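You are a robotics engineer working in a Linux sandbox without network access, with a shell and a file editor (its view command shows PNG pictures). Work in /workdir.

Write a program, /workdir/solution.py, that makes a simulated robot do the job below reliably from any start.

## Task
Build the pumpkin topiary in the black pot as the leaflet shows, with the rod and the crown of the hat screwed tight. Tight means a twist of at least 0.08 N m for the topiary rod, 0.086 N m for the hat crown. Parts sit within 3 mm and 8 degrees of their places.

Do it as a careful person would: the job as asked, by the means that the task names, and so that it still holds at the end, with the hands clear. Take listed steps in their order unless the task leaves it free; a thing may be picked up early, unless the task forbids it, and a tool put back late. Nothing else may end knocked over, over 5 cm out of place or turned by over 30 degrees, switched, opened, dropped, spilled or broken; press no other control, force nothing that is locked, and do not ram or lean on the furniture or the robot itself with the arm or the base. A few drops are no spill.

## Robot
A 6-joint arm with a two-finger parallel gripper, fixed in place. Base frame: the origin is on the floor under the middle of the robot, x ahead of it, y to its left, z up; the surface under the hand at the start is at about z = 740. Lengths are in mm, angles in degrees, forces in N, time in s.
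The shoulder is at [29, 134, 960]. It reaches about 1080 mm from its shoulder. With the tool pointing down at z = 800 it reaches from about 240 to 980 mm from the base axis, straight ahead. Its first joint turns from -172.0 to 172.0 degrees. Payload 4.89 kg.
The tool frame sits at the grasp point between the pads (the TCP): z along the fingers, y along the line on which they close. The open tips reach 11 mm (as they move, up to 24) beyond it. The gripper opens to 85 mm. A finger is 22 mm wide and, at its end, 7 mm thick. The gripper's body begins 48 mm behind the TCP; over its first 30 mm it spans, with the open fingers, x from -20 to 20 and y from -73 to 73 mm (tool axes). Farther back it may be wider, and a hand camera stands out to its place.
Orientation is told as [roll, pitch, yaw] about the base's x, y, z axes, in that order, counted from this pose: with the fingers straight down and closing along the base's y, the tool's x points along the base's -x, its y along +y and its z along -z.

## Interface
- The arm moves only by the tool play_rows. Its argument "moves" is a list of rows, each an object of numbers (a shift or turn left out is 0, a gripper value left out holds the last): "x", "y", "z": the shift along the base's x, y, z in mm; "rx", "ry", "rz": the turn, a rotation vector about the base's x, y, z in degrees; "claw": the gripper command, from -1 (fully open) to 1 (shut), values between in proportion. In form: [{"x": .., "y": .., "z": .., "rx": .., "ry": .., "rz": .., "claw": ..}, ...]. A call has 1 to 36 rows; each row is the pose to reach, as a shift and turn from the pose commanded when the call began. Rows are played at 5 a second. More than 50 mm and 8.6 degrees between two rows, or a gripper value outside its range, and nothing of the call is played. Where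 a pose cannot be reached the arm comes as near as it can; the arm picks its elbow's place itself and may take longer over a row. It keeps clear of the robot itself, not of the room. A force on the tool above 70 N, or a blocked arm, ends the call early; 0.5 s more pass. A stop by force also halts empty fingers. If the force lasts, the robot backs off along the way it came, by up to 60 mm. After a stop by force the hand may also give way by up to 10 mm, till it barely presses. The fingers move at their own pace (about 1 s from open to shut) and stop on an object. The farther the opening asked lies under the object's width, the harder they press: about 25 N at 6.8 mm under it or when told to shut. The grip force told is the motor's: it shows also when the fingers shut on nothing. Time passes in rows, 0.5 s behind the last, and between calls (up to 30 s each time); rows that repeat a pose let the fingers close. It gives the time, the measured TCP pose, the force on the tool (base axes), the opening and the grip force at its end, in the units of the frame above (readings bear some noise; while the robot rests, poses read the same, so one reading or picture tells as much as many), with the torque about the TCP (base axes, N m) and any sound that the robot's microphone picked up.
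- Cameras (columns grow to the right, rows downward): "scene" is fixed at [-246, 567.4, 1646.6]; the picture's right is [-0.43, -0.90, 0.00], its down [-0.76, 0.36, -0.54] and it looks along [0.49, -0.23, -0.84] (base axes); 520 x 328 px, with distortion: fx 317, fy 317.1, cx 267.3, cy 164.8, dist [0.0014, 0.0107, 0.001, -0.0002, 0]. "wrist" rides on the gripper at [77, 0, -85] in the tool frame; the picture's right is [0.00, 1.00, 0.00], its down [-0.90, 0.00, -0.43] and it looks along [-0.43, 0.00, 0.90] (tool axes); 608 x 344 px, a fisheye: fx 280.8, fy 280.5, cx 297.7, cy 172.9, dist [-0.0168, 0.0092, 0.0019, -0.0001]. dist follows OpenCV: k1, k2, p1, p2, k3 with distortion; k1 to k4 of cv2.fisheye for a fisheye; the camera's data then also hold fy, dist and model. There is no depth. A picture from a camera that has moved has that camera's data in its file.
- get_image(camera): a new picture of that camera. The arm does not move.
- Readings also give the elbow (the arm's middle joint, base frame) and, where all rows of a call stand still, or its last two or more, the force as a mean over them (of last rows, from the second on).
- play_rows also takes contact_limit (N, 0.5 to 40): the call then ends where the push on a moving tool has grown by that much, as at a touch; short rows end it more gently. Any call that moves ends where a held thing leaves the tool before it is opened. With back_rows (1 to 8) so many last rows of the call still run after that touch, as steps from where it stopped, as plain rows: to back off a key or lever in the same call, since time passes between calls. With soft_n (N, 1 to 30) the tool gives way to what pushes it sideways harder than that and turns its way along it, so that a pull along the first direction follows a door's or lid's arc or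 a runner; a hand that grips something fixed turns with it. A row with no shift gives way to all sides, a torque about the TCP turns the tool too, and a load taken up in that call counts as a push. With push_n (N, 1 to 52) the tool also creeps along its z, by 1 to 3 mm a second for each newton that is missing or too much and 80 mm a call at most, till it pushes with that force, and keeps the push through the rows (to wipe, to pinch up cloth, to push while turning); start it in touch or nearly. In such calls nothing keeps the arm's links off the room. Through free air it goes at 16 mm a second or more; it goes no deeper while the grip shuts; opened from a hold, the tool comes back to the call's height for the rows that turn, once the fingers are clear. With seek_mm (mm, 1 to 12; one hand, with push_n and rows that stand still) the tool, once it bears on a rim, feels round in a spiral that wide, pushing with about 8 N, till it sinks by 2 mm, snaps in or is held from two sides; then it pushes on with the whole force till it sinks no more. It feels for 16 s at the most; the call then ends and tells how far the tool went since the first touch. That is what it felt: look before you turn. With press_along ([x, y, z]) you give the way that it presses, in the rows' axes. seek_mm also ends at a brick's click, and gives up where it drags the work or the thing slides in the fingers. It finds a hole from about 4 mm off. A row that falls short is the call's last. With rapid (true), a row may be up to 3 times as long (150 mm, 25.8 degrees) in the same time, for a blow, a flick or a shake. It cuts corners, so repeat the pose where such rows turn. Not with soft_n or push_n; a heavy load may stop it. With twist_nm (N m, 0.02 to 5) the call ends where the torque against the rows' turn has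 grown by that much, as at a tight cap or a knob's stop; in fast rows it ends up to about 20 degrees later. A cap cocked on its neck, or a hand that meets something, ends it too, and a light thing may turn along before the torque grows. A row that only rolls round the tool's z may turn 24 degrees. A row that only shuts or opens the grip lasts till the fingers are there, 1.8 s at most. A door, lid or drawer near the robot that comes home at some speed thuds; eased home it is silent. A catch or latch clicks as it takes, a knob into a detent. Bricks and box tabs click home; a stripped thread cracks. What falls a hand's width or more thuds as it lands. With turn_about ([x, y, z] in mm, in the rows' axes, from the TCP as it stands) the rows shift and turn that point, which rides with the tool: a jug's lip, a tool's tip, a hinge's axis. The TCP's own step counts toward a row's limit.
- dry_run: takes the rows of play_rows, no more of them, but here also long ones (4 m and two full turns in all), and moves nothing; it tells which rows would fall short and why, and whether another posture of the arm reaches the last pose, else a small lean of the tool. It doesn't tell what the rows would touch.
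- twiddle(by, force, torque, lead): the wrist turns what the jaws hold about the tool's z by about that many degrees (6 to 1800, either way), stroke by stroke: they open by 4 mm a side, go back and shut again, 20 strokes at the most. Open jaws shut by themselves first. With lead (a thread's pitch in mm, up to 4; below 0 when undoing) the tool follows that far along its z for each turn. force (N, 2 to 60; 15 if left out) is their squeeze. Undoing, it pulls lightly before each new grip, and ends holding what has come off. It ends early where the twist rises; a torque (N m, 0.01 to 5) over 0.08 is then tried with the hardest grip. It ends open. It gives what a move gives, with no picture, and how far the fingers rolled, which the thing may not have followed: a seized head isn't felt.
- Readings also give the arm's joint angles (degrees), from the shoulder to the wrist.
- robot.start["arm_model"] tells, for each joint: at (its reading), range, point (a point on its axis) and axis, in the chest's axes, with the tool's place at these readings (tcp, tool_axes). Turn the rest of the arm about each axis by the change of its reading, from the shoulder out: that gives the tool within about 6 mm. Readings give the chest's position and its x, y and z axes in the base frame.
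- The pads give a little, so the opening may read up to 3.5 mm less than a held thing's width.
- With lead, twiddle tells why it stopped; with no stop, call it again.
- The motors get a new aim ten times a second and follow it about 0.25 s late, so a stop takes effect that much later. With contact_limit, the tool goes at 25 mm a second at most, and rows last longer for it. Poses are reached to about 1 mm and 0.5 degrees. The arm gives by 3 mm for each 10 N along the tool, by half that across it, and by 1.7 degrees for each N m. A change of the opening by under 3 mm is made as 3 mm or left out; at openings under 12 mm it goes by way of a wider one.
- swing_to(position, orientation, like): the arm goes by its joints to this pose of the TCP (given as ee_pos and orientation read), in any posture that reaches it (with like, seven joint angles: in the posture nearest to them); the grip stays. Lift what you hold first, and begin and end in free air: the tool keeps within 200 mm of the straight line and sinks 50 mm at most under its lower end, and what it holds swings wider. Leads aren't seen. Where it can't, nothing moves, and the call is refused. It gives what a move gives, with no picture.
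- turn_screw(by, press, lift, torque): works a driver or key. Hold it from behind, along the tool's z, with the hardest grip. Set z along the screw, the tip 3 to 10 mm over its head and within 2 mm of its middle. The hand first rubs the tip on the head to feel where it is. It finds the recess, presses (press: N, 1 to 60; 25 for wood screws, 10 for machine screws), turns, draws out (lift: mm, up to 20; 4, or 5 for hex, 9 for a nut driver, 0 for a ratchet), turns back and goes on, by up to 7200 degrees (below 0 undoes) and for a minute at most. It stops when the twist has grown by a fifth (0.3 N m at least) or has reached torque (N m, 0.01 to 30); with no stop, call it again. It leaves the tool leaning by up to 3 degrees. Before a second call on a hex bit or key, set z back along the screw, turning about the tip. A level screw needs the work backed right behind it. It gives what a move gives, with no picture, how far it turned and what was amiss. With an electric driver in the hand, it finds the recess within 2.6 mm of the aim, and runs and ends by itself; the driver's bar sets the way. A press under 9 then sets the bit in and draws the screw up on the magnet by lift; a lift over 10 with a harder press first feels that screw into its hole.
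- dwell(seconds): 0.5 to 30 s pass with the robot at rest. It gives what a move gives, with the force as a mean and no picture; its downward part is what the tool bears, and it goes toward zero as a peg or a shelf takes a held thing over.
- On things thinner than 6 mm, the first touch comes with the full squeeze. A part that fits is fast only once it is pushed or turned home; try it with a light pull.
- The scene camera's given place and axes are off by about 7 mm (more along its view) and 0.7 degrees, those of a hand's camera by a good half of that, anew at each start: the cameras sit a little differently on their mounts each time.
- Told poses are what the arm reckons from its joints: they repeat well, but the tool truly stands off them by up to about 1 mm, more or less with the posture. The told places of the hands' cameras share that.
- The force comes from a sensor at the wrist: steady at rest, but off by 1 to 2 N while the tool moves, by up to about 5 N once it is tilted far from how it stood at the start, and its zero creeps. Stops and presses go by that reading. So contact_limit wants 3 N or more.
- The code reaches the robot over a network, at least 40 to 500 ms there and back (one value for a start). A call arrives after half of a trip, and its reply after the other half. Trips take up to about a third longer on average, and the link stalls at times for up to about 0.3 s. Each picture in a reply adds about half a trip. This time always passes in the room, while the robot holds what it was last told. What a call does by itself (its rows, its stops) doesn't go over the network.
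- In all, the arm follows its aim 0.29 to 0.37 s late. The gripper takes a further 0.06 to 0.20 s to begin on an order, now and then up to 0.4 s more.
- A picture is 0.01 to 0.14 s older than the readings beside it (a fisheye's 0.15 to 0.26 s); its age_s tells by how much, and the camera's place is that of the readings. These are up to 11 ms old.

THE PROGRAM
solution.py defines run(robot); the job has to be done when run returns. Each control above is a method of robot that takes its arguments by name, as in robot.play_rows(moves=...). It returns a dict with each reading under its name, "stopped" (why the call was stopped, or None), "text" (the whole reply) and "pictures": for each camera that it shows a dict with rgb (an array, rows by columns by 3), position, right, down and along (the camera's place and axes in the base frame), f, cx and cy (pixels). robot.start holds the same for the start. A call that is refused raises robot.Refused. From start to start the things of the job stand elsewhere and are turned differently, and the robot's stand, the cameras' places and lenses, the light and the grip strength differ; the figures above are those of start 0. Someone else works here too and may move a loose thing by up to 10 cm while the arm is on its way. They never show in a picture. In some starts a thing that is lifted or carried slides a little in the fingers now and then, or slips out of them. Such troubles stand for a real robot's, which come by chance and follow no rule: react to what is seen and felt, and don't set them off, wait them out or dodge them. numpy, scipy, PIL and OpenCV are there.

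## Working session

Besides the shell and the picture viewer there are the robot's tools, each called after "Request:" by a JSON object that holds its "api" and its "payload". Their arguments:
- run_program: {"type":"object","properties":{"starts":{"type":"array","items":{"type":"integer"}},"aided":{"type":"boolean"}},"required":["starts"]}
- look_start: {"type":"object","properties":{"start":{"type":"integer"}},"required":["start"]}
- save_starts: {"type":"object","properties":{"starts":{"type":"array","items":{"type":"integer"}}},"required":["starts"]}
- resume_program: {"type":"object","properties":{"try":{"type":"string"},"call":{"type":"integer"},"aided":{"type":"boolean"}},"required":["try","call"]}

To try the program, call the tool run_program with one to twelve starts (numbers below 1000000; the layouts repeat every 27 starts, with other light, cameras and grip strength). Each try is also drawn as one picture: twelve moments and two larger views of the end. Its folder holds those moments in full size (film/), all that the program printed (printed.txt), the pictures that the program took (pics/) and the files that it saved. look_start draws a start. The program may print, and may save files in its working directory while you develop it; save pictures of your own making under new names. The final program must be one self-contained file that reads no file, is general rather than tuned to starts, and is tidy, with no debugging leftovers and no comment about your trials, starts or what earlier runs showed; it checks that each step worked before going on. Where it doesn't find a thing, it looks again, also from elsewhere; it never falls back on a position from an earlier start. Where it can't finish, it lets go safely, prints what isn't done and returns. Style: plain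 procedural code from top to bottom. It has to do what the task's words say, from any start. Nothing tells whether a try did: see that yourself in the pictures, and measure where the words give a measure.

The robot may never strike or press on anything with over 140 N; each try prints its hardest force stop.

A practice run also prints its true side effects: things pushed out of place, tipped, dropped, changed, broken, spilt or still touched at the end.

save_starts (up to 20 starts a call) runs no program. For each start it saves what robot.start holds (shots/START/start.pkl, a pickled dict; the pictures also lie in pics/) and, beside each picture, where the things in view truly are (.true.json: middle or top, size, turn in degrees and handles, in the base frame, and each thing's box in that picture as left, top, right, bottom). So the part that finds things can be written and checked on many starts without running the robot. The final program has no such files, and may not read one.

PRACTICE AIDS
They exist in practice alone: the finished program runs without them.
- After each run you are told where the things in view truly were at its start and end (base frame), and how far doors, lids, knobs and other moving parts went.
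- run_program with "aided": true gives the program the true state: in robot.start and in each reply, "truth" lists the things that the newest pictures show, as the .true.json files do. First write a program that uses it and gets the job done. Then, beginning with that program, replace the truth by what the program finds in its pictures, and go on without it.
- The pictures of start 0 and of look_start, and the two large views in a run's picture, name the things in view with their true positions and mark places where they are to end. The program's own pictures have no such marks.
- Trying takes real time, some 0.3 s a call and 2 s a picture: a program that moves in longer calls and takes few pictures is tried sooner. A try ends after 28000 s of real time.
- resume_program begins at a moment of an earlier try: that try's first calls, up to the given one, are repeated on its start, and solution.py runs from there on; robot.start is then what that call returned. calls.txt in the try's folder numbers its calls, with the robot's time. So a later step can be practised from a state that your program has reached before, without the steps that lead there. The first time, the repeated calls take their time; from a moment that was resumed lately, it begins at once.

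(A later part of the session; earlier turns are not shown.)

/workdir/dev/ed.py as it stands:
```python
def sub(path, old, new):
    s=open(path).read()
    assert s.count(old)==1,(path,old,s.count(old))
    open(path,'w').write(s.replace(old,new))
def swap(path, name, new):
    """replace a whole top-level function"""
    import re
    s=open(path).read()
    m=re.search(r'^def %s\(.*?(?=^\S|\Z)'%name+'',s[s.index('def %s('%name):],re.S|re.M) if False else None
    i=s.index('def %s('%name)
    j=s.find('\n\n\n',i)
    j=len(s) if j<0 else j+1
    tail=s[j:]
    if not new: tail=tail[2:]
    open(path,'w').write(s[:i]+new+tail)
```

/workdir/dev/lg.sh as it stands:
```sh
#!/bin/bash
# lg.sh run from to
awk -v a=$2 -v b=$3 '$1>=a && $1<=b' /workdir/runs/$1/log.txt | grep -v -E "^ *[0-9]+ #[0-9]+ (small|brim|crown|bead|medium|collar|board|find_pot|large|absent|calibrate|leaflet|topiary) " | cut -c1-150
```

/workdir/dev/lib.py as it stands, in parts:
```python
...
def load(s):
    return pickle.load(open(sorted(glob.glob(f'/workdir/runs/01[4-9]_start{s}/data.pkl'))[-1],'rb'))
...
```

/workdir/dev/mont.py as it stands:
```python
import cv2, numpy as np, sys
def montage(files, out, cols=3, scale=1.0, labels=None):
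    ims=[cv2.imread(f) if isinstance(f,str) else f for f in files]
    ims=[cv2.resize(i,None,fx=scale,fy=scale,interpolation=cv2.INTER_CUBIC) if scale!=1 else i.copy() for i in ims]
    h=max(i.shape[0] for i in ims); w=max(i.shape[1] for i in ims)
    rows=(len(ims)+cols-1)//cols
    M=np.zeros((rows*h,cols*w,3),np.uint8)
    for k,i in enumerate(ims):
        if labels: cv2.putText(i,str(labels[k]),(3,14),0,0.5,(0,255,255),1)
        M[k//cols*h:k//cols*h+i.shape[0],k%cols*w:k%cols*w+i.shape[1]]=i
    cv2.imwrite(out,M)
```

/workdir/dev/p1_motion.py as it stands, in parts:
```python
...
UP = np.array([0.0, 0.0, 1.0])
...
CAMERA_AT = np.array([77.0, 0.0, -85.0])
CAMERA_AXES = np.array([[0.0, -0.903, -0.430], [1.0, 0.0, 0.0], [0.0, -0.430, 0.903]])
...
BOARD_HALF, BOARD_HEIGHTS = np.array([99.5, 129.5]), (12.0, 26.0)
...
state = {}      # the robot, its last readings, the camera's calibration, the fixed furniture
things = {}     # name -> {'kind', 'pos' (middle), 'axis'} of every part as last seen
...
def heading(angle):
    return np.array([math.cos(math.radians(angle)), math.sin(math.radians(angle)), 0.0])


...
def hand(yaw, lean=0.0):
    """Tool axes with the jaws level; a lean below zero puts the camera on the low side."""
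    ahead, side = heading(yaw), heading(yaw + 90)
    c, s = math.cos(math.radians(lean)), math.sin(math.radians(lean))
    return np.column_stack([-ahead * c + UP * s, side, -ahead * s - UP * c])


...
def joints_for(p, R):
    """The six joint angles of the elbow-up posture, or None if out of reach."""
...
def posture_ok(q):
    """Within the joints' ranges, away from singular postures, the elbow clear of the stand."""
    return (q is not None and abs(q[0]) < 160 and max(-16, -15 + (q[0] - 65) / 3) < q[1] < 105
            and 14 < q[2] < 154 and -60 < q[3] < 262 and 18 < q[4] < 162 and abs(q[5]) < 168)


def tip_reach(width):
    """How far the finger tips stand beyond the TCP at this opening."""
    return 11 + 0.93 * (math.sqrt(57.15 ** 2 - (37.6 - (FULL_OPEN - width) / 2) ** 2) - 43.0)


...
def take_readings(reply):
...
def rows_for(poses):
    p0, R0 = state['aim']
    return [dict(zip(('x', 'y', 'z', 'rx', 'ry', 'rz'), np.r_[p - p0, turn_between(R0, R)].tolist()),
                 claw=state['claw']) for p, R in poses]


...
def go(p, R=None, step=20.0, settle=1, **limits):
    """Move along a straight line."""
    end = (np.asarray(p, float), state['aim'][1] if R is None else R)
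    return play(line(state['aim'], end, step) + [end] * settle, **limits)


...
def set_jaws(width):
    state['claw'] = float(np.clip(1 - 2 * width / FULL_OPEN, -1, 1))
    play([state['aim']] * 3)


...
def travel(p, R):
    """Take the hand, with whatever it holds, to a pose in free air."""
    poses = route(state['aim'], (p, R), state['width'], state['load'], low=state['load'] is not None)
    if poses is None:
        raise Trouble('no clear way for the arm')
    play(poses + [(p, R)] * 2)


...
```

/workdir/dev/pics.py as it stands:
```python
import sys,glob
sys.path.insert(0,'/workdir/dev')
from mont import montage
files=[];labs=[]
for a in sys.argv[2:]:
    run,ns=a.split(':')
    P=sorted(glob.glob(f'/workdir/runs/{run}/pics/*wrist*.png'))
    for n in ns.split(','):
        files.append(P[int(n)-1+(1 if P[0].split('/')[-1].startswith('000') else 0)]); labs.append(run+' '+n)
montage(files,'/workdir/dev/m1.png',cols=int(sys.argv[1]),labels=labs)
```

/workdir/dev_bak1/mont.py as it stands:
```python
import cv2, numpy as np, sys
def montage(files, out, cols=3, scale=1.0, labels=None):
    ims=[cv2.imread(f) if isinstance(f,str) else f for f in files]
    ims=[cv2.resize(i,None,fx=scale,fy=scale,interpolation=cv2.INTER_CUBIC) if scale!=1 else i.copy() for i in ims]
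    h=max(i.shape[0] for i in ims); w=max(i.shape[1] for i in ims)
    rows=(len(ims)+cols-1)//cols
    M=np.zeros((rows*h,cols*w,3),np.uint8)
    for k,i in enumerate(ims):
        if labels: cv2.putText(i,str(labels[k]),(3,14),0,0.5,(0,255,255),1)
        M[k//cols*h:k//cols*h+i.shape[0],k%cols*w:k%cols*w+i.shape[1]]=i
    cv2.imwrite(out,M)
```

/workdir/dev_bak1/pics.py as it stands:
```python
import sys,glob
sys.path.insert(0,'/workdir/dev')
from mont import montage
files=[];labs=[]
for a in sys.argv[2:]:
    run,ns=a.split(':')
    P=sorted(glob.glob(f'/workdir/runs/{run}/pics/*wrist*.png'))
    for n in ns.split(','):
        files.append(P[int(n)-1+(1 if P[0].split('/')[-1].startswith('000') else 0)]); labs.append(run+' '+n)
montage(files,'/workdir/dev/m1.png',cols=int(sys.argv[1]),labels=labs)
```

```bash
cd /workdir; for r in 022_start5 022_start2; do echo == $r; dev/lg.sh $r 0 3000 | head -70 | cut -c1-130; done
```

```text
== 022_start5
  45 #11 pick (0.77 0.70) (err[-0.7 1.2 1.0]t104 err[-1.8 -0.5 1.6]t104)
  45 #11 rod (0.84 0.36 0.14) (err[-1.5 0.8 -0.3]t0)
 103 #18 pick (0.78 0.60 0.16 0.16) (err[-0.0 0.6 0.4]t104 err[-1.2 -1.1 0.6]t104)
 103 #18 rod (0.83 0.29) (err[-0.5 0.7 -0.4]t0)
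 141 #22 locate first pick 4 (0.76) (103.05 [0.4 0.5 -0.1] err[0.4 1.1 0.3]t104)
 147 #23 hover 0.81 1.00 [-0.0 0.6 -0.7] lean -104 slant 1 [-2.9 0.0 15.6] 36.60
 156 #23 grip 22.40 26.80 [0.1 -0.5 0.3] (0.00 -0.30 -0.30)
 200 #27 locate first pick 4 (0.69) (103.70 [-0.9 0.7 0.2] err[-1.7 0.3 0.4]t104)
 211 #28 hover 0.66 1.00 [-0.1 0.0 1.3] lean -64 slant 40 [0.3 0.0 20.0] 36.60
 221 #28 grip 22.40 26.90 [0.0 -0.1 0.4] (0.60 -1.60 0.60)
 237 #29 in hand pick 0.78 0.78 [-0.5 0.1 -0.3] -1.4 lean -64 w22.4 true[1.3 -0.3 0.2]t1
 241 #29 touch [0.0 0.0 0.0] [0.1 -0.2 -0.8] (-2.40 -0.60 0.10)
 246 #29 touch [-0.8 1.2 0.0] [-0.7 1.3 0.9] (-2.10 -1.00 1.00)
 251 #29 touch [-0.5 -1.5 0.9] [0.1 -1.0 -1.7] (-1.60 -0.60 0.20)
 256 #29 touch [-0.8 -1.8 0.9] [-0.5 -1.4 -0.3] (-1.70 -0.20 0.40)
 262 #29 in at [1.1 -1.0 -8.7]
 264 #29 slid to 0.4 (-3.00 -0.60 1.40)
 290 #32 seated pick 0.76 1.00 [-0.0 -0.2 1.0] 0.44 err[-0.6 0.3 1.0]t0
 290 #32 DONE first pick
 315 #36 locate second pick 4 (0.71) (103.50 [0.5 0.4 -0.2] err[-0.7 -0.6 0.4]t104)
 330 #37 hover 0.79 1.00 [-0.1 -0.2 -0.3] lean -104 slant 0 [-24.3 0.0 21.2] 14.00
 337 #37 TROUBLE the fingers met something beside the second pick
 397 #47 pick (0.75) (err[-1.1 -0.9 1.0]t104)
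 397 #47 rod (0.83 0.35 0.17) (err[-0.9 0.2 -1.0]t0)
 426 #51 locate second pick 4 (0.76) (103.55 [0.4 0.3 -0.4] err[-0.8 -0.5 0.6]t104)
 432 #52 hover 0.80 1.00 [-0.1 -0.1 -0.0] lean -104 slant 0 [-24.3 0.0 21.2] 21.00
 439 #52 TROUBLE the fingers met something beside the second pick
 498 #62 pick (0.76) (err[-1.3 -0.9 0.3]t104)
 498 #62 rod (0.83 0.35 0.17) (err[-0.6 -0.0 -0.9]t0)
 528 #66 locate second pick 4 (0.76) (103.45 [0.6 0.4 0.3] err[-0.7 -0.5 0.6]t104)
 534 #67 hover 0.77 1.00 [-0.4 -0.5 -0.6] lean -104 slant 1 [-2.9 0.0 15.6] 36.60
 541 #67 TROUBLE the fingers met something beside the second pick
 600 #77 pick (0.77) (err[-1.2 -0.8 0.6]t104)
 600 #77 rod (0.82 0.35) (err[-0.6 0.1 -0.9]t0)
 630 #81 locate second pick 4 (0.76) (103.81 [0.2 0.4 -0.1] err[-1.0 -0.4 0.5]t104)
 636 #82 hover 0.75 1.00 [-0.1 -0.6 -0.1] lean -104 slant 0 [-2.9 0.0 15.6] 36.60
 643 #82 TROUBLE the fingers met something beside the second pick
 702 #92 pick (0.77) (err[-1.4 -0.6 1.0]t104)
 702 #92 rod (0.82 0.35) (err[-0.7 0.2 -0.8]t0)
 731 #96 locate second pick 4 (0.77) (103.60 [0.6 0.3 -0.5] err[-0.8 -0.3 0.4]t104)
 738 #97 hover 0.77 1.00 [-0.4 -0.6 0.1] lean -104 slant 0 [-2.9 0.0 15.6] 36.60
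 745 #97 TROUBLE the fingers met something beside the second pick
== 022_start2
  41 #11 pick (0.64 0.26) (err[-1.9 1.2 0.2]t104 err[-0.8 1.1 -0.8]t104)
  41 #11 rod (0.77 0.32 0.12) (err[-2.3 0.5 -1.8]t0)
  92 #18 pick (0.58 0.19) (err[0.8 1.5 0.1]t104 err[2.1 0.6 -0.6]t104)
  92 #18 rod (0.78 0.34 0.13) (err[-0.0 -0.3 -1.3]t0)
 122 #22 locate first pick 4 (0.66) (103.31 [0.2 -0.1 0.3] err[0.9 1.4 0.3]t104)
 131 #23 hover 0.64 1.00 [0.5 0.1 -0.6] lean -96 slant 7 [-24.9 0.0 13.8] 21.00
 137 #23 TROUBLE the fingers met something beside the first pick
 186 #33 pick (0.62 0.16) (err[0.9 1.0 -0.5]t104 err[1.6 0.3 -0.5]t104)
 186 #33 rod (0.77 0.12) (err[-0.2 0.2 -0.9]t0)
 216 #37 locate first pick 4 (0.67) (103.03 [0.1 0.3 0.8] err[1.0 1.3 0.3]t104)
 224 #38 hover 0.71 1.00 [0.2 0.4 -0.6] lean -96 slant 7 [-24.9 0.0 15.8] 14.00
 232 #38 grip 6.80 34.10 [-0.2 -0.4 0.0] (-0.90 0.30 0.10)
 270 #42 locate first pick 4 (0.72) (103.37 [0.8 0.3 0.3] err[0.0 -1.1 0.2]t104)
 281 #43 hover 0.68 1.00 [-0.3 -0.5 0.8] lean -64 slant 39 [0.3 0.0 20.0] 36.60
 290 #43 grip 22.40 34.40 [-0.1 -0.1 -0.4] (-0.30 -1.20 0.60)
 293 #43 TROUBLE stopped in row 1: the held thing left the tool; the commanded pose is now the measured one
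 322 #46 seated pick 0.11 0.00 [0.4 -0.3 0.6] 1.15 err[214.7 -48.4 78.6]t104
 361 #56 pick (0.70 0.16) (err[-0.2 -1.1 -0.3]t104 err[1.6 0.4 -0.1]t104)
 361 #56 rod (0.78 0.18 0.13) (err[-0.1 0.4 -1.1]t0)
 391 #60 locate first pick 4 (0.77) (103.57 [-0.1 -0.1 -0.2] err[-0.2 -1.3 -0.4]t104)
 396 #61 hover 0.68 1.00 [-0.2 -0.3 0.2] lean -64 slant 40 [0.3 0.0 20.0] 36.60
 404 #61 grip 22.40 35.00 [0.1 -0.4 0.3] (-1.10 -0.80 0.20)
 414 #62 in hand pick 0.60 0.60 [1.8 0.7 -1.6] -0.8 lean -64 w22.4 true[1.3 0.2 0.9]t1
 414 #62 SLID -63.24 [-0.9 0.0 -0.5] [-0.9 -0.0 -0.5]
 419 #62 touch [0.0 0.0 0.0] [0.2 0.8 -0.6] (-0.10 3.90 -0.70)
 424 #62 touch [-0.2 -1.0 0.0] [-0.3 -1.2 -0.1] (1.10 3.70 -0.20)
 428 #62 touch [-1.8 0.8 0.0] [-1.1 1.5 -1.1] (0.70 3.90 -1.50)
 432 #62 touch [-1.8 0.2 0.0] [-2.2 0.5 0.3] (0.30 3.40 -0.20)
 436 #62 in at [0.3 2.7 -9.1]
 438 #62 slid to 0.0 (0.20 2.80 0.40)
 462 #65 seated pick 0.74 1.00 [-0.1 0.0 0.9] 0.41 err[0.1 0.4 0.9]t0
 462 #65 DONE first pick
 462 #65 TROUBLE the second pick is nowhere to be seen
 508 #75 pick (0.18) (err[1.3 0.5 -0.2]t104)
 508 #75 rod (0.78 0.21 0.14) (err[-0.3 0.4 -1.2]t0)
 566 #89 pick (0.51) (err[1.8 0.4 -0.2]t104)
 566 #89 rod (0.71 0.31 0.27) (err[-0.1 0.4 -0.6]t0)
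 598 #93 locate second pick 4 (0.66) (102.82 [-0.6 1.4 0.5] err[1.2 1.7 0.2]t104)
 606 #94 hover 0.72 1.00 [-0.4 -0.7 -1.2] lean 96 slant 7 [27.9 0.0 15.8] 21.00
 614 #94 grip 6.80 34.10 [-0.0 -5.9 -0.2] (-0.30 0.90 0.30)
 662 #98 locate second pick 4 (0.75) (103.37 [0.9 0.5 -1.1] err[-0.1 -0.5 0.3]t104)
 666 #99 hover 0.68 1.00 [-0.3 -0.4 1.1] lean -64 slant 39 [0.3 0.0 20.0] 36.60
 675 #99 grip 22.40 34.60 [-0.3 -0.1 -0.1] (-0.60 -0.50 -0.10)
 684 #100 in hand pick 0.63 0.63 [1.8 0.5 -2.8] 1.1 lean -64 w22.4 true[1.1 0.1 -0.2]t1
 684 #100 SLID -65.07 [-0.9 0.0 -0.4] [-0.9 -0.0 -0.4]
 690 #100 touch [0.0 0.0 0.0] [0.1 -0.2 -0.1] (1.10 3.50 -0.20)
 694 #100 touch [-1.2 1.2 0.0] [-1.7 1.0 -0.1] (0.40 3.40 0.00)
 698 #100 touch [0.8 2.2 0.0] [0.0 3.0 -2.9] (0.20 4.20 -1.30)
 702 #100 touch [1.0 2.5 0.0] [0.2 3.0 -3.1] (0.10 4.10 -2.00)
 707 #100 touch [1.2 2.8 0.0] [0.4 3.1 -3.2] (-1.70 4.30 -2.00)
 711 #100 touch [1.2 2.5 0.0] [1.4 2.3 -1.1] (-0.10 4.00 -0.90)
 716 #100 touch [0.0 4.2 0.0] [0.0 4.1 -2.3] (0.70 2.00 -1.00)
 720 #100 touch [-1.0 3.2 0.0] [-0.2 3.6 -3.2] (1.10 3.70 -1.30)
 725 #100 in at [-0.2 3.3 -8.0]
 726 #100 slid to 1.1 (0.90 3.60 0.40)
 733 #100 TROUBLE no clear way for the arm
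 738 #100 TROUBLE no clear way for the arm
 743 #100 TROUBLE no clear way for the arm
 748 #100 TROUBLE no clear way for the arm
```

```bash
cd /workdir; head -40 dev/x1.py; python3 - <<'E'
import json,glob
f=sorted(glob.glob('/workdir/shots/0/pics/*.true.json')+glob.glob('/workdir/start0/pics/*.true.json'))
print(f)
for t in json.load(open(f[0])):
    print({k:v for k,v in t.items() if k!='box'} if isinstance(t,dict) else t)
E
```

```text
def tru(*names):
    T=state['robot'].get_image(camera='scene')['truth']
    return [(t['name'][8:11],t['centre'],t['yaw']) for t in T if any(n in t['name'] for n in names)]
def show(tag,r,R):
    t=tru('topiary pot','rod')
    print(tag,'%.1f'%turn_between(R,state['R'])[2],r['wrist_torque'][2],r['contact_force'],'%.1f'%state['p'][2],'w%.1f'%state['width'],str(r['stopped'])[11:30],t[0][1:],(t[1][2]-t[0][2])%360,[v for k,v in r.items() if 'sound' in k or 'heard' in k])
def run(robot):
    things.clear()
    state.update(robot=robot, claw=1-2*24/85, load=None, table=740.0, boards=[], leaflet=None)
    take_readings(robot.start)
    p0,R0=state['aim']
    for lim in (0.05,0.05,0.08,0.08,0.1,0.1,0.12,0.12,0.15,0.15,0.2,0.25,0.3):
        set_jaws(24)
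        p,R=state['aim']; q6=state['reply']['joint angles'][-1]
        n=int((q6+100)/20)
        play([(p0,turn([0,0,20*i])@R) for i in range(1,n+1)]+[(p0,turn([0,0,20*n])@R)]*2)
        set_jaws(0)
        p,R=state['aim']
        r=take_readings(robot.play_rows(moves=rows_for([(p,R)]*3+[(p,turn([0,0,-3.0*i])@R) for i in range(1,26)]),push_n=6,twist_nm=lim)); show(lim,r,R)
['/workdir/shots/0/pics/000_scene.true.json', '/workdir/shots/0/pics/000_wrist.true.json']
time_s
things
```

```bash
cd /workdir; python3 - <<'E'
import json,glob
for t in json.load(open('/workdir/shots/0/pics/000_scene.true.json'))['things']:
    print({k:v for k,v in t.items() if k!='box'})
E
cat > dev/x1.py <<'E'


def board_truth():
    T=state['robot'].get_image(camera='scene')['truth']
    return max((t for t in T if 'board' in t['name']),key=lambda t:t['centre'][2])
def run(robot):
    things.clear()
    state.update(robot=robot, claw=-1, load=None, table=740.0, boards=[], leaflet=None)
    take_readings(robot.start)
    b=board_truth(); print(b)
    c=np.array(b['centre']); 
    # the edge nearest to the robot
    opts=[(c+BOARD_HALF[i%2]*heading(b['yaw']+90*i),b['yaw']+90*i) for i in range(4)]
    T=[t for t in robot.start['truth'] if 'board' not in t['name']]
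    e,a=max(opts,key=lambda o:min(np.linalg.norm(np.array(t['centre'][:2])-o[0][:2]) for t in T)-0.3*abs(np.linalg.norm(o[0][:2])-600))
    print(e,a)
    n=heading(a)
    R=next(hand(y) for y in (a+90,a-90) if posture_ok(joints_for(np.r_[e[:2],800],hand(y))))
    travel(np.r_[e[:2],860]+30*n,R)
    for w in (14,36.6):
        set_jaws(w)
        tip=tip_reach(w)
        for gap in (-2,-1,0,1,2,3,4,5,6,7,8,10):
            p=np.r_[e[:2],766+tip+5]+n*(w/2+7+gap)
            go(p,settle=2)
            hit=go(p-29*UP,step=2.5,contact_limit=3,settle=1)
            b2=board_truth()
            print(w,state['width'],gap,hit,'below top %.1f'%(766-state['p'][2]+tip),'side %.1f'%((state['p']-p)@n),state['reply']['contact_force'],'board %.1f'%((np.array(b2['centre'])-c)@n))
            e=e+n*((np.array(b2['centre'])-c)@n); c=np.array(b2['centre'])
            go(p)
E
cat dev/p1_motion.py dev/x1.py dev/devhooks.py > solution.py
```

```text
{'name': 'topiary pot', 'centre': [356.0, 412.0, 780.0], 'size': [121.0, 122.0, 80.0], 'yaw': -150.0, 'tilt': 0, 'foot_top_z': [740.0, 820.0]}
{'name': 'leaf collar', 'centre': [244.0, 654.0, 753.0], 'size': [56.0, 56.0, 10.0], 'yaw': -70.0, 'tilt': 16, 'foot_top_z': [737.0, 768.0]}
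{'name': 'large bored pumpkin', 'centre': [13.0, 546.0, 775.0], 'size': [60.0, 60.0, 46.0], 'yaw': -150.0, 'tilt': 0, 'foot_top_z': [752.0, 798.0]}
{'name': 'spacer bead', 'centre': [19.0, 633.0, 749.0], 'size': [27.0, 27.0, 18.0], 'yaw': -40.0, 'tilt': 0, 'foot_top_z': [740.0, 758.0]}
{'name': 'medium bored pumpkin', 'centre': [177.0, 520.0, 772.0], 'size': [52.0, 52.0, 40.0], 'yaw': 122.0, 'tilt': 0, 'foot_top_z': [752.0, 792.0]}
{'name': 'spacer bead', 'centre': [191.0, 407.0, 749.0], 'size': [27.0, 27.0, 18.0], 'yaw': -22.0, 'tilt': 180, 'foot_top_z': [740.0, 758.0]}
{'name': 'small bored pumpkin', 'centre': [493.0, 200.0, 783.0], 'size': [44.0, 44.0, 34.0], 'yaw': -45.0, 'tilt': 0, 'foot_top_z': [766.0, 800.0]}
{'name': 'hat brim', 'centre': [156.0, 718.0, 754.0], 'size': [57.0, 57.0, 9.0], 'yaw': -144.0, 'tilt': 20, 'foot_top_z': [740.0, 767.0]}
{'name': 'candy corn pick', 'centre': [582.0, 65.0, 751.0], 'size': [23.0, 23.0, 60.0], 'yaw': -66.0, 'tilt': 104, 'foot_top_z': [731.0, 772.0]}
{'name': 'candy corn pick', 'centre': [358.0, 49.0, 751.0], 'size': [23.0, 23.0, 60.0], 'yaw': -29.0, 'tilt': 104, 'foot_top_z': [729.0, 774.0]}
{'name': 'topiary rod', 'centre': [617.0, 190.0, 841.0], 'size': [14.0, 14.0, 194.0], 'yaw': -45.0, 'tilt': 0, 'foot_top_z': [744.0, 938.0]}
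{'name': 'hat crown', 'centre': [433.0, 139.0, 795.0], 'size': [32.0, 32.0, 58.0], 'yaw': -45.0, 'tilt': 0, 'foot_top_z': [766.0, 824.0]}
{'name': 'topiary fittings board', 'centre': [525.0, 167.0, 753.0], 'size': [199.0, 259.0, 26.0], 'yaw': -45.0, 'tilt': 0, 'foot_top_z': [740.0, 766.0]}
```

Request:
{"api": "run_program", "payload": {"starts": [0], "aided": true}}

```text
start 0: the program ran to its end; ended at 144 s after 101 calls; force stops 0; side effects: none; picture: runs/023_start0/film.png
truly, at the start (base frame, mm): topiary pot middle [356.0, 412.0, 780.0], turned -150.0 degrees; leaf collar middle [244.0, 654.0, 753.0], turned -70.0 degrees; large bored pumpkin middle [13.0, 546.0, 775.0], turned -150.0 degrees; spacer bead middle [19.0, 633.0, 749.0], turned -40.0 degrees; medium bored pumpkin middle [177.0, 520.0, 772.0], turned 122.0 degrees; spacer bead middle [191.0, 407.0, 749.0], turned -22.0 degrees; small bored pumpkin middle [493.0, 200.0, 783.0], turned -45.0 degrees; hat brim middle [156.0, 718.0, 754.0], turned -144.0 degrees; candy corn pick middle [582.0, 65.0, 751.0], turned -66.0 degrees; candy corn pick middle [358.0, 49.0, 751.0], turned -29.0 degrees; topiary rod middle [617.0, 190.0, 841.0], turned -45.0 degrees; hat crown middle [433.0, 139.0, 795.0], turned -45.0 degrees; topiary fittings board middle [525.0, 167.0, 753.0], turned -45.0 degrees
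truly, at the end (base frame, mm): topiary pot middle [356.0, 412.0, 780.0], turned -150.0 degrees; leaf collar middle [244.0, 654.0, 753.0], turned -70.0 degrees; large bored pumpkin middle [13.0, 546.0, 775.0], turned -150.0 degrees; spacer bead middle [19.0, 633.0, 749.0], turned -40.0 degrees; medium bored pumpkin middle [177.0, 520.0, 772.0], turned 122.0 degrees; spacer bead middle [191.0, 407.0, 749.0], turned -22.0 degrees; small bored pumpkin middle [493.0, 199.0, 783.0], turned -45.0 degrees; hat brim middle [156.0, 718.0, 754.0], turned -144.0 degrees; candy corn pick middle [582.0, 65.0, 751.0], turned -66.0 degrees; candy corn pick middle [358.0, 49.0, 751.0], turned -29.0 degrees; topiary rod middle [616.0, 190.0, 841.0], turned -45.0 degrees; hat crown middle [433.0, 139.0, 795.0], turned -45.0 degrees; topiary fittings board middle [525.0, 167.0, 753.0], turned -45.0 degrees; topiary leaflet middle [536.0, 617.0, 873.0], turned -48.0 degrees
{'name': 'topiary fittings board', 'centre': [525.0, 167.0, 753.0], 'size': [199.0, 259.0, 26.0], 'yaw': -45.0, 'tilt': 0, 'foot_top_z': [740.0, 766.0]}
[616.57032816 258.57032816 753.        ] 45.0
14 13.7 -2 True below top 0.5 side 0.2 [0.8, 0.9, 2.0] board 0.0
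14 14.1 -1 True below top 5.3 side -0.1 [0.6, 0.0, 0.6] board 0.0
14 14.1 0 True below top 5.2 side -0.0 [0.2, -0.1, 0.4] board 0.0
14 14.1 1 True below top 5.3 side -0.0 [0.7, 0.1, 0.2] board 0.0
14 14.1 2 True below top 5.4 side 0.2 [0.5, 0.3, 0.1] board 0.0
14 14.1 3 True below top 5.6 side 0.1 [0.4, 0.0, 0.2] board 0.0
14 13.7 4 True below top 9.7 side 1.0 [0.9, 1.3, -1.0] board 0.0
14 13.7 5 False below top 23.6 side 0.3 [1.0, 0.5, 0.6] board 0.0
14 14.1 6 False below top 23.9 side 0.2 [-0.1, -0.1, -0.1] board 0.0
14 14.1 7 False below top 23.5 side 0.3 [-0.1, 0.6, 0.1] board 0.0
14 14.1 8 False below top 23.7 side 0.1 [0.1, 0.8, -0.6] board 0.0
14 14.1 10 False below top 24.1 side 0.0 [0.3, 0.5, 0.1] board 0.0
36.6 36.9 -2 True below top -0.2 side -0.3 [0.5, 0.5, 0.1] board 0.0
36.6 37.2 -1 True below top 5.3 side 0.6 [0.4, 0.1, 0.3] board 0.0
36.6 37.2 0 True below top 5.2 side 0.6 [0.1, 0.4, 0.1] board 0.0
36.6 37.2 1 True below top 5.4 side -0.5 [0.2, 0.2, 0.5] board 0.0
36.6 37.2 2 True below top 5.5 side 0.2 [0.1, 0.4, 0.7] board 0.0
36.6 36.9 3 True below top 5.6 side -0.1 [0.5, 0.3, 0.8] board 0.0
36.6 36.9 4 True below top 8.7 side 0.7 [1.0, 0.7, -0.5] board 0.0
36.6 36.9 5 True below top 11.9 side 0.2 [0.7, 1.0, -0.6] board 0.0
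36.6 36.9 6 False below top 24.7 side 0.1 [0.2, 0.2, 0.2] board 0.0
36.6 36.9 7 False below top 24.4 side 0.1 [-0.1, 0.4, -0.7] board 0.0
36.6 36.9 8 False below top 23.8 side -0.0 [0.4, 0.3, -0.1] board 0.0
36.6 36.9 10 False below top 23.9 side 0.2 [0.3, 0.2, 0.3] board 0.0
```

```bash
cd /workdir; awk '$2>680 && $2<692' runs/022_start2/calls.txt; awk '$2>722 && $2<740' runs/022_start2/calls.txt
cat > dev/x1.py <<'E'


def tru():
    T=state['robot'].get_image(camera='scene')['truth']
    pot=[t for t in T if 'topiary pot' in t['name']][0]
    pk=min((t for t in T if 'pick' in t['name']),key=lambda t:np.linalg.norm(np.array(t['centre'])-state['p']))
    return pot,pk
def run(robot):
    things.clear()
    state.update(robot=robot, claw=1, load=None, table=740.0, boards=[], leaflet=None)
    take_readings(robot.start)
    p0,R0=state['aim']
    pot,pk=tru(); print(pot['centre'],pot['yaw'],pk['centre'],pk['tilt'],p0)
    holes=[np.array(pot['centre'])+s*47*heading(pot['yaw']) for s in (1,-1)]
    hole=min(holes,key=lambda h:np.linalg.norm((h-pk['centre'])[:2]))
    c=np.array(pk['centre'])
    top=p0+np.r_[(hole-c)[:2],850-c[2]]
    print('top',top-p0)
    for off in [(0,0),(1.5,0),(0,-1.5),(-2.5,0),(0,2.5),(3.5,0),(0,-3.5),(-3,3),(0,5)]:
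        aim=top+np.r_[off,0]
        go(aim+7*UP,R0,step=8,settle=2)
        go(aim-9*UP,step=2.5,settle=0,contact_limit=4)
        a=state['p']-top; t0=state['reply']['time_s']
        if a[2]>-6.5:
            r=take_readings(robot.play_rows(moves=rows_for([state['aim']]*3),push_n=6,seek_mm=5,press_along=[0,0,-1]))
            pot,pk=tru()
            print(off,a.round(1),(state['p']-top).round(1),'%.1fs'%(r['time_s']-t0),pot['centre'][:2],pot['yaw'],(np.array(pk['centre'])-state['p']-c+p0).round(1),pk['tilt'],r['text'][:150].split('\n')[0])
        else: print(off,a.round(1))
        go(np.r_[state['p'][:2],top[2]+7],step=5)
E
cat dev/p1_motion.py dev/x1.py dev/devhooks.py > solution.py
```

```text
296 682.1 s play_rows
297 684.3 s play_rows
298 684.4 s get_image
299 686.4 s play_rows
300 687.9 s play_rows
301 689.6 s play_rows
302 690.5 s play_rows
303 691.9 s play_rows
324 722.6 s play_rows
325 724.9 s play_rows
326 726.5 s play_rows
327 728.3 s play_rows
328 729.7 s play_rows
329 731.2 s play_rows
330 733.3 s play_rows
331 735.5 s dwell
332 736.8 s play_rows
333 738.1 s play_rows
```

Request:
{"api": "resume_program", "payload": {"try": "022_start2", "call": 298, "aided": true}}

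```text
start 2: the program ran to its end; ended at 887 s after 46 calls; force stops 0; side effects: topiary corn1 is still touched; picture: runs/024_start2/film.png
truly, at the start (base frame, mm): topiary pot middle [426.0, 427.0, 780.0], turned -165.0 degrees; leaf collar middle [381.0, 653.0, 753.0], turned 146.0 degrees; large bored pumpkin middle [204.0, 628.0, 775.0], turned 143.0 degrees; spacer bead middle [175.0, 706.0, 761.0], turned 152.0 degrees; medium bored pumpkin middle [91.0, 495.0, 766.0], turned 124.0 degrees; spacer bead middle [330.0, 576.0, 754.0], turned -139.0 degrees; small bored pumpkin middle [576.0, 285.0, 783.0], turned -46.0 degrees; hat brim middle [203.0, 805.0, 744.0], turned 73.0 degrees; candy corn pick middle [738.0, 220.0, 751.0], turned 147.0 degrees; candy corn pick middle [529.0, 332.0, 751.0], turned 125.0 degrees; topiary rod middle [700.0, 272.0, 841.0], turned -46.0 degrees; hat crown middle [515.0, 226.0, 795.0], turned -46.0 degrees; topiary parts board middle [212.0, 623.0, 746.0], turned -45.0 degrees; topiary leaflet middle [650.0, 660.0, 873.0], turned -51.0 degrees
truly, at the end (base frame, mm): topiary pot middle [413.0, 421.0, 780.0], turned -169.0 degrees; large bored pumpkin middle [204.0, 628.0, 775.0], turned 143.0 degrees; spacer bead middle [175.0, 706.0, 761.0], turned 152.0 degrees; medium bored pumpkin middle [91.0, 495.0, 766.0], turned 124.0 degrees; spacer bead middle [330.0, 576.0, 754.0], turned -139.0 degrees; small bored pumpkin middle [578.0, 283.0, 783.0], turned -46.0 degrees; hat brim middle [203.0, 805.0, 744.0], turned 73.0 degrees; candy corn pick middle [375.0, 419.0, 855.0], turned 20.0 degrees; candy corn pick middle [459.0, 430.0, 830.0], turned -9.0 degrees; topiary rod middle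 [702.0, 270.0, 841.0], turned -46.0 degrees; hat crown middle [517.0, 224.0, 795.0], turned -46.0 degrees; topiary parts board middle [212.0, 623.0, 746.0], turned -45.0 degrees; topiary fittings board middle [609.0, 250.0, 753.0], turned -46.0 degrees; topiary leaflet middle [650.0, 660.0, 873.0], turned -51.0 degrees
[426.0, 427.0, 780.0] -165.0 [381.0, 416.0, 869.0] 1 [385.  432.8 878.7]
top [ -0.39851384  -1.16449512 -19.        ]
(0, 0) [-0.   0.5 -2.9] [-12.1  -2.7 -19.2] 19.7s [416.0, 421.0] -168.0 [-0.5 -0.1  0.2] 1 time_s: 708.0
(1.5, 0) [ 0.6 -0.5 -0.2] [-4.4 -2.5 -0.5] 17.3s [414.0, 421.0] -169.0 [-0.2 -0.3  0.5] 1 time_s: 730.9
(0, -1.5) [-0.3 -1.2  0. ] [-5.  -3.9 -0.2] 17.3s [414.0, 421.0] -169.0 [0.4 0.1 0.2] 2 time_s: 752.9
(-2.5, 0) [-2.9  0.8 -0.1] [-8.3 -1.3 -0.1] 17.4s [414.0, 421.0] -169.0 [-0.3 -0.5  0.1] 1 time_s: 774.9
(0, 2.5) [-0.   3.1 -0.4] [-5.1  2.6 -0.4] 17.3s [414.0, 421.0] -169.0 [-0.5 -0.4  0.4] 0 time_s: 796.9
(3.5, 0) [ 3.5  0.7 -0.1] [-1.2 -1.6 -0.5] 17.3s [414.0, 421.0] -169.0 [-0.4 -0.2  0.5] 1 time_s: 819.1
(0, -3.5) [-0.5 -2.4 -0.4] [-5.5 -4.6 -0.6] 17.4s [413.0, 421.0] -169.0 [-0.1 -0.2  0.6] 1 time_s: 841.2
(-3, 3) [-2.9  3.5 -0.1] [-8.3  2.5 -0.3] 17.3s [413.0, 421.0] -169.0 [-0.3 -0.3  0.3] 0 time_s: 863.1
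(0, 5) [-0.5  5.9 -0.4] [-5.6  4.2 -0.5] 17.3s [413.0, 421.0] -169.0 [ 0.  -1.   0.5] 1 time_s: 885.3
```

```bash
cd /workdir; python3 - <<'E'
import sys; sys.path.insert(0,'dev')
from ed import *
s=open('dev/x1.py').read()
i=s.index("    for off in")
s=s[:i]+'''    c0=np.array(pot['centre'])
    for lim in (8,12):
      for off in [(0,0),(1,0),(-1,0),(0,1),(0,-1),(0,2),(-2,0),(2,1),(-2,2),(0,3.5)]:
        aim=top+np.r_[off,0]+(np.array(pot['centre'])-c0)
        go(aim+7*UP,R0,step=8,settle=2)
        go(aim-9*UP,step=2.5,settle=0,contact_limit=4)
        a=state['p']-top
        if a[2]>-6.5:
            go(aim-9*UP,step=1.5,settle=1,contact_limit=lim)
            f=state['reply']['contact_force']
            pot,pk=tru()
            print(lim,off,a.round(1),(state['p']-top).round(1),pot['centre'][:2],pot['yaw'],(np.array(pk['centre'])-state['p']-c+p0).round(1),pk['tilt'],f)
        else: print(lim,off,a.round(1))
        go(np.r_[state['p'][:2],top[2]+7],step=5)
'''
open('dev/x1.py','w').write(s)
E
cat dev/p1_motion.py dev/x1.py dev/devhooks.py > solution.py
```

```text
(no output)
```

Request:
{"api": "resume_program", "payload": {"try": "022_start2", "call": 298, "aided": true}}

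```text
start 2: the program ran to its end; ended at 816 s after 93 calls; force stops 0; side effects: topiary corn1 is still touched; picture: runs/025_start2/film.png
truly, at the start (base frame, mm): topiary pot middle [426.0, 427.0, 780.0], turned -165.0 degrees; leaf collar middle [381.0, 653.0, 753.0], turned 146.0 degrees; large bored pumpkin middle [204.0, 628.0, 775.0], turned 143.0 degrees; spacer bead middle [175.0, 706.0, 761.0], turned 152.0 degrees; medium bored pumpkin middle [91.0, 495.0, 766.0], turned 124.0 degrees; spacer bead middle [330.0, 576.0, 754.0], turned -139.0 degrees; small bored pumpkin middle [576.0, 285.0, 783.0], turned -46.0 degrees; hat brim middle [203.0, 805.0, 744.0], turned 73.0 degrees; candy corn pick middle [738.0, 220.0, 751.0], turned 147.0 degrees; candy corn pick middle [529.0, 332.0, 751.0], turned 125.0 degrees; topiary rod middle [700.0, 272.0, 841.0], turned -46.0 degrees; hat crown middle [515.0, 226.0, 795.0], turned -46.0 degrees; topiary parts board middle [212.0, 623.0, 746.0], turned -45.0 degrees; topiary leaflet middle [650.0, 660.0, 873.0], turned -51.0 degrees
truly, at the end (base frame, mm): topiary pot middle [425.0, 428.0, 780.0], turned -166.0 degrees; leaf collar middle [381.0, 653.0, 753.0], turned 146.0 degrees; large bored pumpkin middle [204.0, 628.0, 775.0], turned 143.0 degrees; spacer bead middle [175.0, 706.0, 761.0], turned 152.0 degrees; medium bored pumpkin middle [91.0, 495.0, 766.0], turned 124.0 degrees; spacer bead middle [330.0, 576.0, 754.0], turned -139.0 degrees; small bored pumpkin middle [578.0, 283.0, 783.0], turned -46.0 degrees; hat brim middle [203.0, 805.0, 744.0], turned 73.0 degrees; candy corn pick middle [381.0, 419.0, 857.0], turned 20.0 degrees; candy corn pick middle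 [470.0, 439.0, 830.0], turned -6.0 degrees; topiary rod middle [702.0, 270.0, 841.0], turned -46.0 degrees; hat crown middle [517.0, 224.0, 795.0], turned -46.0 degrees; topiary parts board middle [212.0, 623.0, 746.0], turned -45.0 degrees; topiary fittings board middle [609.0, 250.0, 753.0], turned -46.0 degrees; topiary leaflet middle [650.0, 660.0, 873.0], turned -51.0 degrees
[426.0, 427.0, 780.0] -165.0 [381.0, 416.0, 869.0] 1 [385.  432.8 878.6]
top [ -0.39851384  -1.16449512 -19.        ]
8 (0, 0) [-0.3  0.3 -2.8] [-0.1  0.1 -9.5] [426.0, 427.0] -165.0 [-0.5 -0.9  0.5] 1 [0.0, 4.2, -1.0]
8 (1, 0) [ 0.8  0.1 -1.7] [ 0.2  0.2 -9. ] [426.0, 427.0] -165.0 [0.2 0.  0. ] 0 [-2.4, 3.7, 0.3]
8 (-1, 0) [-0.5  0.2 -9.2]
8 (0, 1) [-0.3  0.5 -2.9] [-0.3  0.6 -8.7] [426.0, 427.0] -164.0 [-0.3 -0.4  0.7] 0 [0.3, 0.8, -0.6]
8 (0, -1) [-0.1 -0.5 -2.3] [-0.1  0.1 -9.5] [426.0, 427.0] -165.0 [-0.5 -0.9  0.5] 0 [-0.1, 6.5, 0.0]
8 (0, 2) [-0.3  1.5 -1.7] [-0.1  1.  -8.9] [426.0, 427.0] -165.0 [-0.5 -0.8 -0.1] 0 [-1.3, 0.8, -0.1]
8 (-2, 0) [-0.9  0.7 -5.5] [-1.2  0.7 -8.8] [426.0, 428.0] -165.0 [ 0.6 -0.5 -0.2] 1 [3.5, 5.4, -1.0]
8 (2, 1) [ 1.9  2.3 -0.1] [ 1.9  2.3 -0.1] [426.0, 428.0] -165.0 [-0.5 -0.1  0.1] 0 [0.6, 3.8, -0.5]
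8 (-2, 2) [-2.3  2.9 -0.3] [-2.3  3.  -0.2] [426.0, 428.0] -165.0 [-0.3 -0.8  0.2] 0 [0.4, 3.5, -0.3]
8 (0, 3.5) [0.1 4.6 0. ] [ 0.1  4.7 -0.1] [426.0, 428.0] -165.0 [ 0.3 -0.5  0.1] 0 [0.5, 4.1, -0.3]
12 (0, 0) [-0.2  0.7 -8.9]
12 (1, 0) [ 0.5  0.8 -2.3] [ 0.3  0.9 -9.5] [426.0, 428.0] -165.0 [ 0.1 -0.7  0.5] 0 [-2.4, 3.9, 0.7]
12 (-1, 0) [-0.3  1.2 -9. ]
12 (0, 1) [-0.4  1.3 -8.8]
12 (0, -1) [ 0.1  0.8 -2. ] [-0.4  1.  -9.1] [426.0, 428.0] -165.0 [-0.2 -0.8  0.1] 0 [-0.3, 6.1, -0.3]
12 (0, 2) [-0.4  2.5 -2.1] [-0.2  1.9 -8.5] [426.0, 428.0] -165.0 [-0.4 -0.7  0.5] 1 [-1.4, 0.7, 0.3]
12 (-2, 0) [-1.   1.9 -5.1] [-0.7  1.3 -7.7] [426.0, 428.0] -165.0 [ 0.1 -0.1 -0.3] 1 [3.5, 5.5, 0.4]
12 (2, 1) [ 1.9  2.1 -0.2] [ 1.8  2.3 -0.3] [426.0, 428.0] -165.0 [ 0.6 -0.1  0.3] 1 [0.7, 3.9, -0.6]
12 (-2, 2) [-1.5  2.7 -1.9] [-1.2  2.  -8.3] [426.0, 428.0] -165.0 [-0.4  0.2  0.3] 1 [3.4, 1.1, 0.6]
12 (0, 3.5) [-0.4  4.  -1.4] [-0.1  3.5 -8.5] [425.0, 428.0] -166.0 [-0.5 -0.3  0.5] 3 [-2.3, 0.8, 0.4]
```

```bash
cd /workdir; cat > dev/x1.py <<'E'


def run(robot):
    import pickle
    t,s=pickle.load(open('/workdir/runs/022_start2/world.pkl','rb')) if 0 else ({}, {})
    print(robot.start['ee_pos'],robot.start['orientation'],robot.start['joint angles'],robot.start['grip_width'])
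E
cat dev/p1_motion.py dev/x1.py dev/devhooks.py > solution.py; grep -h "over pot" runs/022_start2/log.txt
```

```text
(no output)
```

Request:
{"api": "resume_program", "payload": {"try": "022_start2", "call": 330, "aided": true}}

```text
start 2: the program ran to its end; ended at 733 s after 0 calls; force stops 0; side effects: none; picture: runs/026_start2/film.png
truly, at the start (base frame, mm): topiary pot middle [426.0, 427.0, 780.0], turned -165.0 degrees; leaf collar middle [381.0, 653.0, 753.0], turned 146.0 degrees; large bored pumpkin middle [204.0, 628.0, 775.0], turned 143.0 degrees; spacer bead middle [175.0, 706.0, 761.0], turned 152.0 degrees; medium bored pumpkin middle [91.0, 495.0, 766.0], turned 124.0 degrees; spacer bead middle [330.0, 576.0, 754.0], turned -139.0 degrees; small bored pumpkin middle [576.0, 285.0, 783.0], turned -46.0 degrees; hat brim middle [203.0, 805.0, 744.0], turned 73.0 degrees; candy corn pick middle [738.0, 220.0, 751.0], turned 147.0 degrees; candy corn pick middle [529.0, 332.0, 751.0], turned 125.0 degrees; topiary rod middle [700.0, 272.0, 841.0], turned -46.0 degrees; hat crown middle [515.0, 226.0, 795.0], turned -46.0 degrees; topiary parts board middle [212.0, 623.0, 746.0], turned -45.0 degrees; topiary leaflet middle [650.0, 660.0, 873.0], turned -51.0 degrees
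truly, at the end (base frame, mm): topiary pot middle [426.0, 427.0, 780.0], turned -165.0 degrees; leaf collar middle [381.0, 653.0, 753.0], turned 146.0 degrees; large bored pumpkin middle [204.0, 628.0, 775.0], turned 143.0 degrees; spacer bead middle [175.0, 706.0, 761.0], turned 152.0 degrees; medium bored pumpkin middle [91.0, 495.0, 766.0], turned 124.0 degrees; spacer bead middle [330.0, 576.0, 754.0], turned -139.0 degrees; small bored pumpkin middle [578.0, 283.0, 783.0], turned -46.0 degrees; hat brim middle [203.0, 805.0, 744.0], turned 73.0 degrees; candy corn pick middle [380.0, 415.0, 830.0], turned 20.0 degrees; candy corn pick middle [471.0, 440.0, 830.0], turned -4.0 degrees; topiary rod middle [702.0, 270.0, 841.0], turned -46.0 degrees; hat crown middle [517.0, 224.0, 795.0], turned -46.0 degrees; topiary parts board middle [212.0, 623.0, 746.0], turned -45.0 degrees; topiary fittings board middle [609.0, 250.0, 753.0], turned -46.0 degrees; topiary leaflet middle [650.0, 660.0, 873.0], turned -51.0 degrees
[383.8, 432.2, 905.3] [0.2, -64.8, -104.6] [49.2, 49.4, 0.0, 61.5, 48.6, 113.7, 168.2] 85.2
```

```bash
cd /workdir; python3 - <<'E'
import pickle
s=pickle.load(open('/workdir/shots/0/start.pkl','rb'))
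m=s['arm_model']
print(m if not isinstance(m,dict) else {k:(v if k!='joints' else [(j.get('at'),j.get('range')) for j in v]) for k,v in m.items()})
E
python3 dev/pics.py 2 022_start0:56,58,60,66,68,70
```

```text
{'at': [12.98, -11.77, 0.0, 104.63, 92.96, 90.1, 13.01], 'range': [[-170.0, 170.0], [-95.0, 112.0], [0.0, 0.0], [2.0, 164.0], [-66.0, 273.0], [-170.0, 170.0], [-175.0, 175.0]], 'point': [[60.0, 0.0, 0.0], [29.0, 134.5, 0.0], [29.0, 134.5, 0.0], [-26.1, -12.7, 416.1], [355.5, 75.3, 396.5], [326.9, 199.0, 396.5], [424.6, 221.4, 296.7]], 'axis': [[0.0, 0.0, 1.0], [-0.2246, 0.9744, 0.0], [0.0, 0.0, 0.0], [-0.2246, 0.9744, 0.0], [0.2246, -0.9744, 0.0], [-0.9744, -0.2246, -0.0018], [0.0022, -0.0013, -1.0]], 'slides': [False, False, False, False, False, False, False], 'tcp': [424.9, 221.2, 154.7], 'tool_axes': [[-1.0, 0.0005, -0.0022], [0.0005, 1.0, -0.0013], [0.0022, -0.0013, -1.0]]}
```

View /workdir/dev/m1.png

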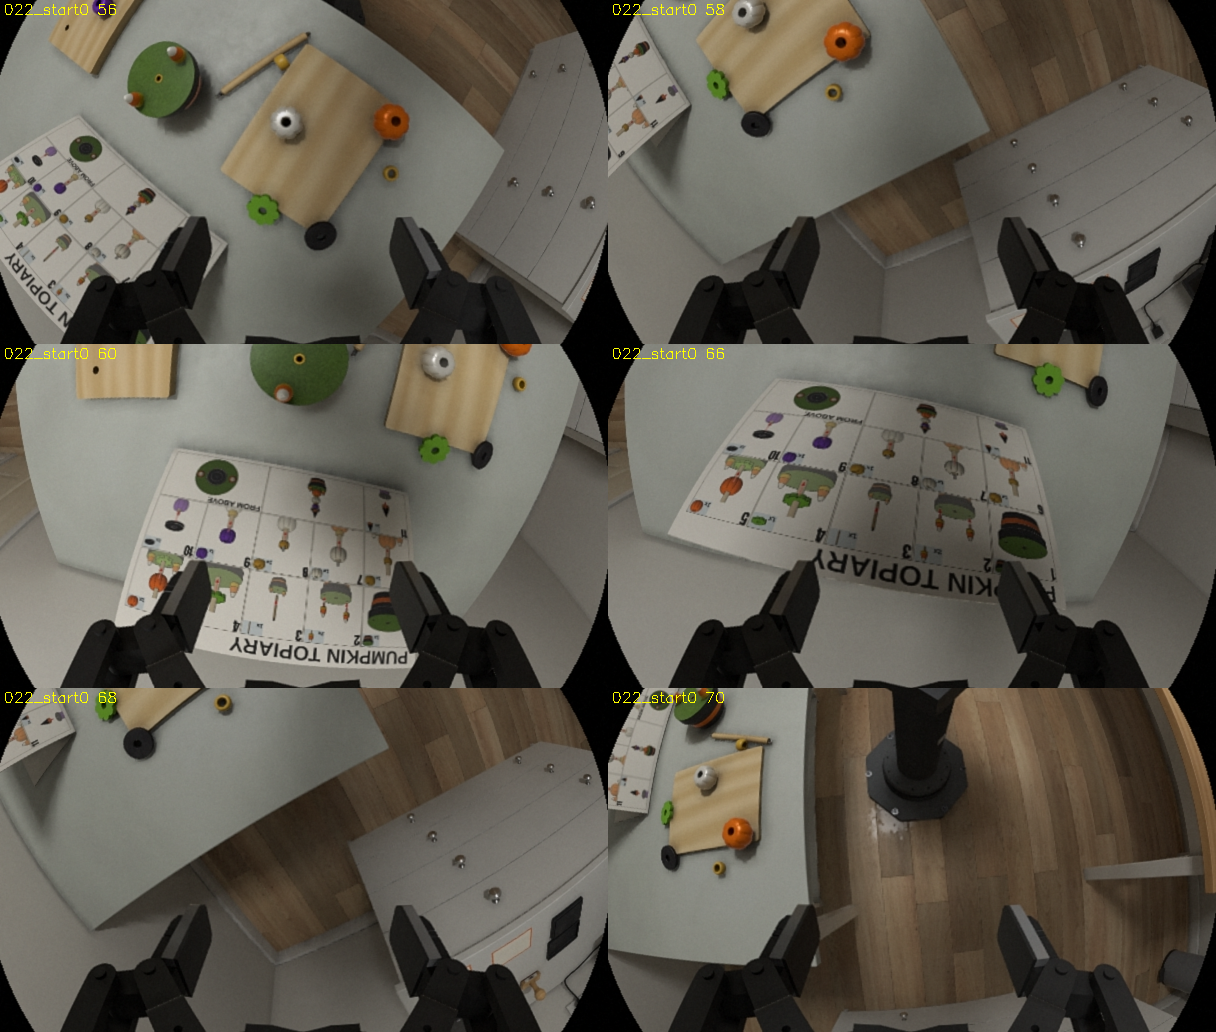

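```bash
cd /workdir; awk '$2>500 && $2<508' runs/022_start0/calls.txt
cat > dev/x1.py <<'E'


def run(robot):
    things.clear()
    state.update(robot=robot, claw=-1, load=None, table=740.0, boards=[], leaflet=None)
    take_readings(robot.start)
    T=robot.get_image(camera='scene')['truth']
    rod=[t for t in T if 'rod' in t['name']][0]; print(rod)
    c=np.array(rod['centre'])
    import pickle
    out=[]
    for s in (-1,0,1):
      for ax in ([heading(-95)]):
        e=c+s*85*ax
        R=hand(20,25)
        p=e-R@(CAMERA_AT+175*CAMERA_AXES[:,2])
        travel(p+100*UP,R); go(p)
        r=robot.get_image(camera='wrist'); out.append(r)
        go(p+100*UP)
    pickle.dump(out,open('rod.pkl','wb'))
E
cat dev/p1_motion.py dev/x1.py dev/devhooks.py > solution.py
```

```text
204 501.7 s play_rows
205 501.8 s get_image
206 505.3 s play_rows
207 505.4 s get_image
```

Request:
{"api": "resume_program", "payload": {"try": "022_start0", "call": 207, "aided": true}}

```text
start 0: the program ran to its end; ended at 532 s after 14 calls; force stops 0; side effects: none; picture: runs/027_start0/film.png
truly, at the start (base frame, mm): topiary pot middle [356.0, 412.0, 780.0], turned -150.0 degrees; leaf collar middle [244.0, 654.0, 753.0], turned -70.0 degrees; large bored pumpkin middle [13.0, 546.0, 775.0], turned -150.0 degrees; spacer bead middle [19.0, 633.0, 749.0], turned -40.0 degrees; medium bored pumpkin middle [177.0, 520.0, 772.0], turned 122.0 degrees; spacer bead middle [191.0, 407.0, 749.0], turned -22.0 degrees; small bored pumpkin middle [493.0, 200.0, 783.0], turned -45.0 degrees; hat brim middle [156.0, 718.0, 754.0], turned -144.0 degrees; candy corn pick middle [582.0, 65.0, 751.0], turned -66.0 degrees; candy corn pick middle [358.0, 49.0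, 751.0], turned -29.0 degrees; topiary rod middle [617.0, 190.0, 841.0], turned -45.0 degrees; hat crown middle [433.0, 139.0, 795.0], turned -45.0 degrees; topiary fittings board middle [525.0, 167.0, 753.0], turned -45.0 degrees
truly, at the end (base frame, mm): topiary pot middle [356.0, 412.0, 780.0], turned -150.0 degrees; leaf collar middle [244.0, 654.0, 753.0], turned -70.0 degrees; large bored pumpkin middle [13.0, 546.0, 775.0], turned -150.0 degrees; spacer bead middle [19.0, 633.0, 749.0], turned -40.0 degrees; medium bored pumpkin middle [177.0, 520.0, 772.0], turned 122.0 degrees; spacer bead middle [167.0, 418.0, 754.0], turned 102.0 degrees; small bored pumpkin middle [493.0, 200.0, 783.0], turned -45.0 degrees; hat brim middle [156.0, 718.0, 754.0], turned -144.0 degrees; candy corn pick middle [396.0, 436.0, 830.0], turned -85.0 degrees; candy corn pick middle [315.0, 388.0, 830.0], turned -46.0 degrees; topiary rod middle [199.0, 411.0, 747.0], turned 114.0 degrees; hat crown middle [433.0, 139.0, 795.0], turned -45.0 degrees; topiary parts board middle [141.0, 552.0, 746.0], turned -45.0 degrees; topiary fittings board middle [525.0, 168.0, 753.0], turned -45.0 degrees; topiary leaflet middle [536.0, 617.0, 873.0], turned -48.0 degrees
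{'name': 'topiary rod', 'centre': [199.0, 411.0, 747.0], 'size': [14.0, 14.0, 194.0], 'yaw': 114.0, 'tilt': 90, 'foot_top_z': [739.0, 755.0]}
```

```bash
cd /workdir; ls runs | tail -1; python3 - <<'E'
import glob,cv2,sys
sys.path.insert(0,'dev')
from mont import montage
P=sorted(glob.glob('/workdir/runs/027_start0/pics/*wrist*.png'))[-3:]
print(P)
montage([cv2.imread(p)[90:260,130:470] for p in P],'dev/m1.png',cols=2,scale=2)
E
```

```text
027_start0
['/workdir/runs/027_start0/pics/249_wrist.png', '/workdir/runs/027_start0/pics/253_wrist.png', '/workdir/runs/027_start0/pics/257_wrist.png']
```

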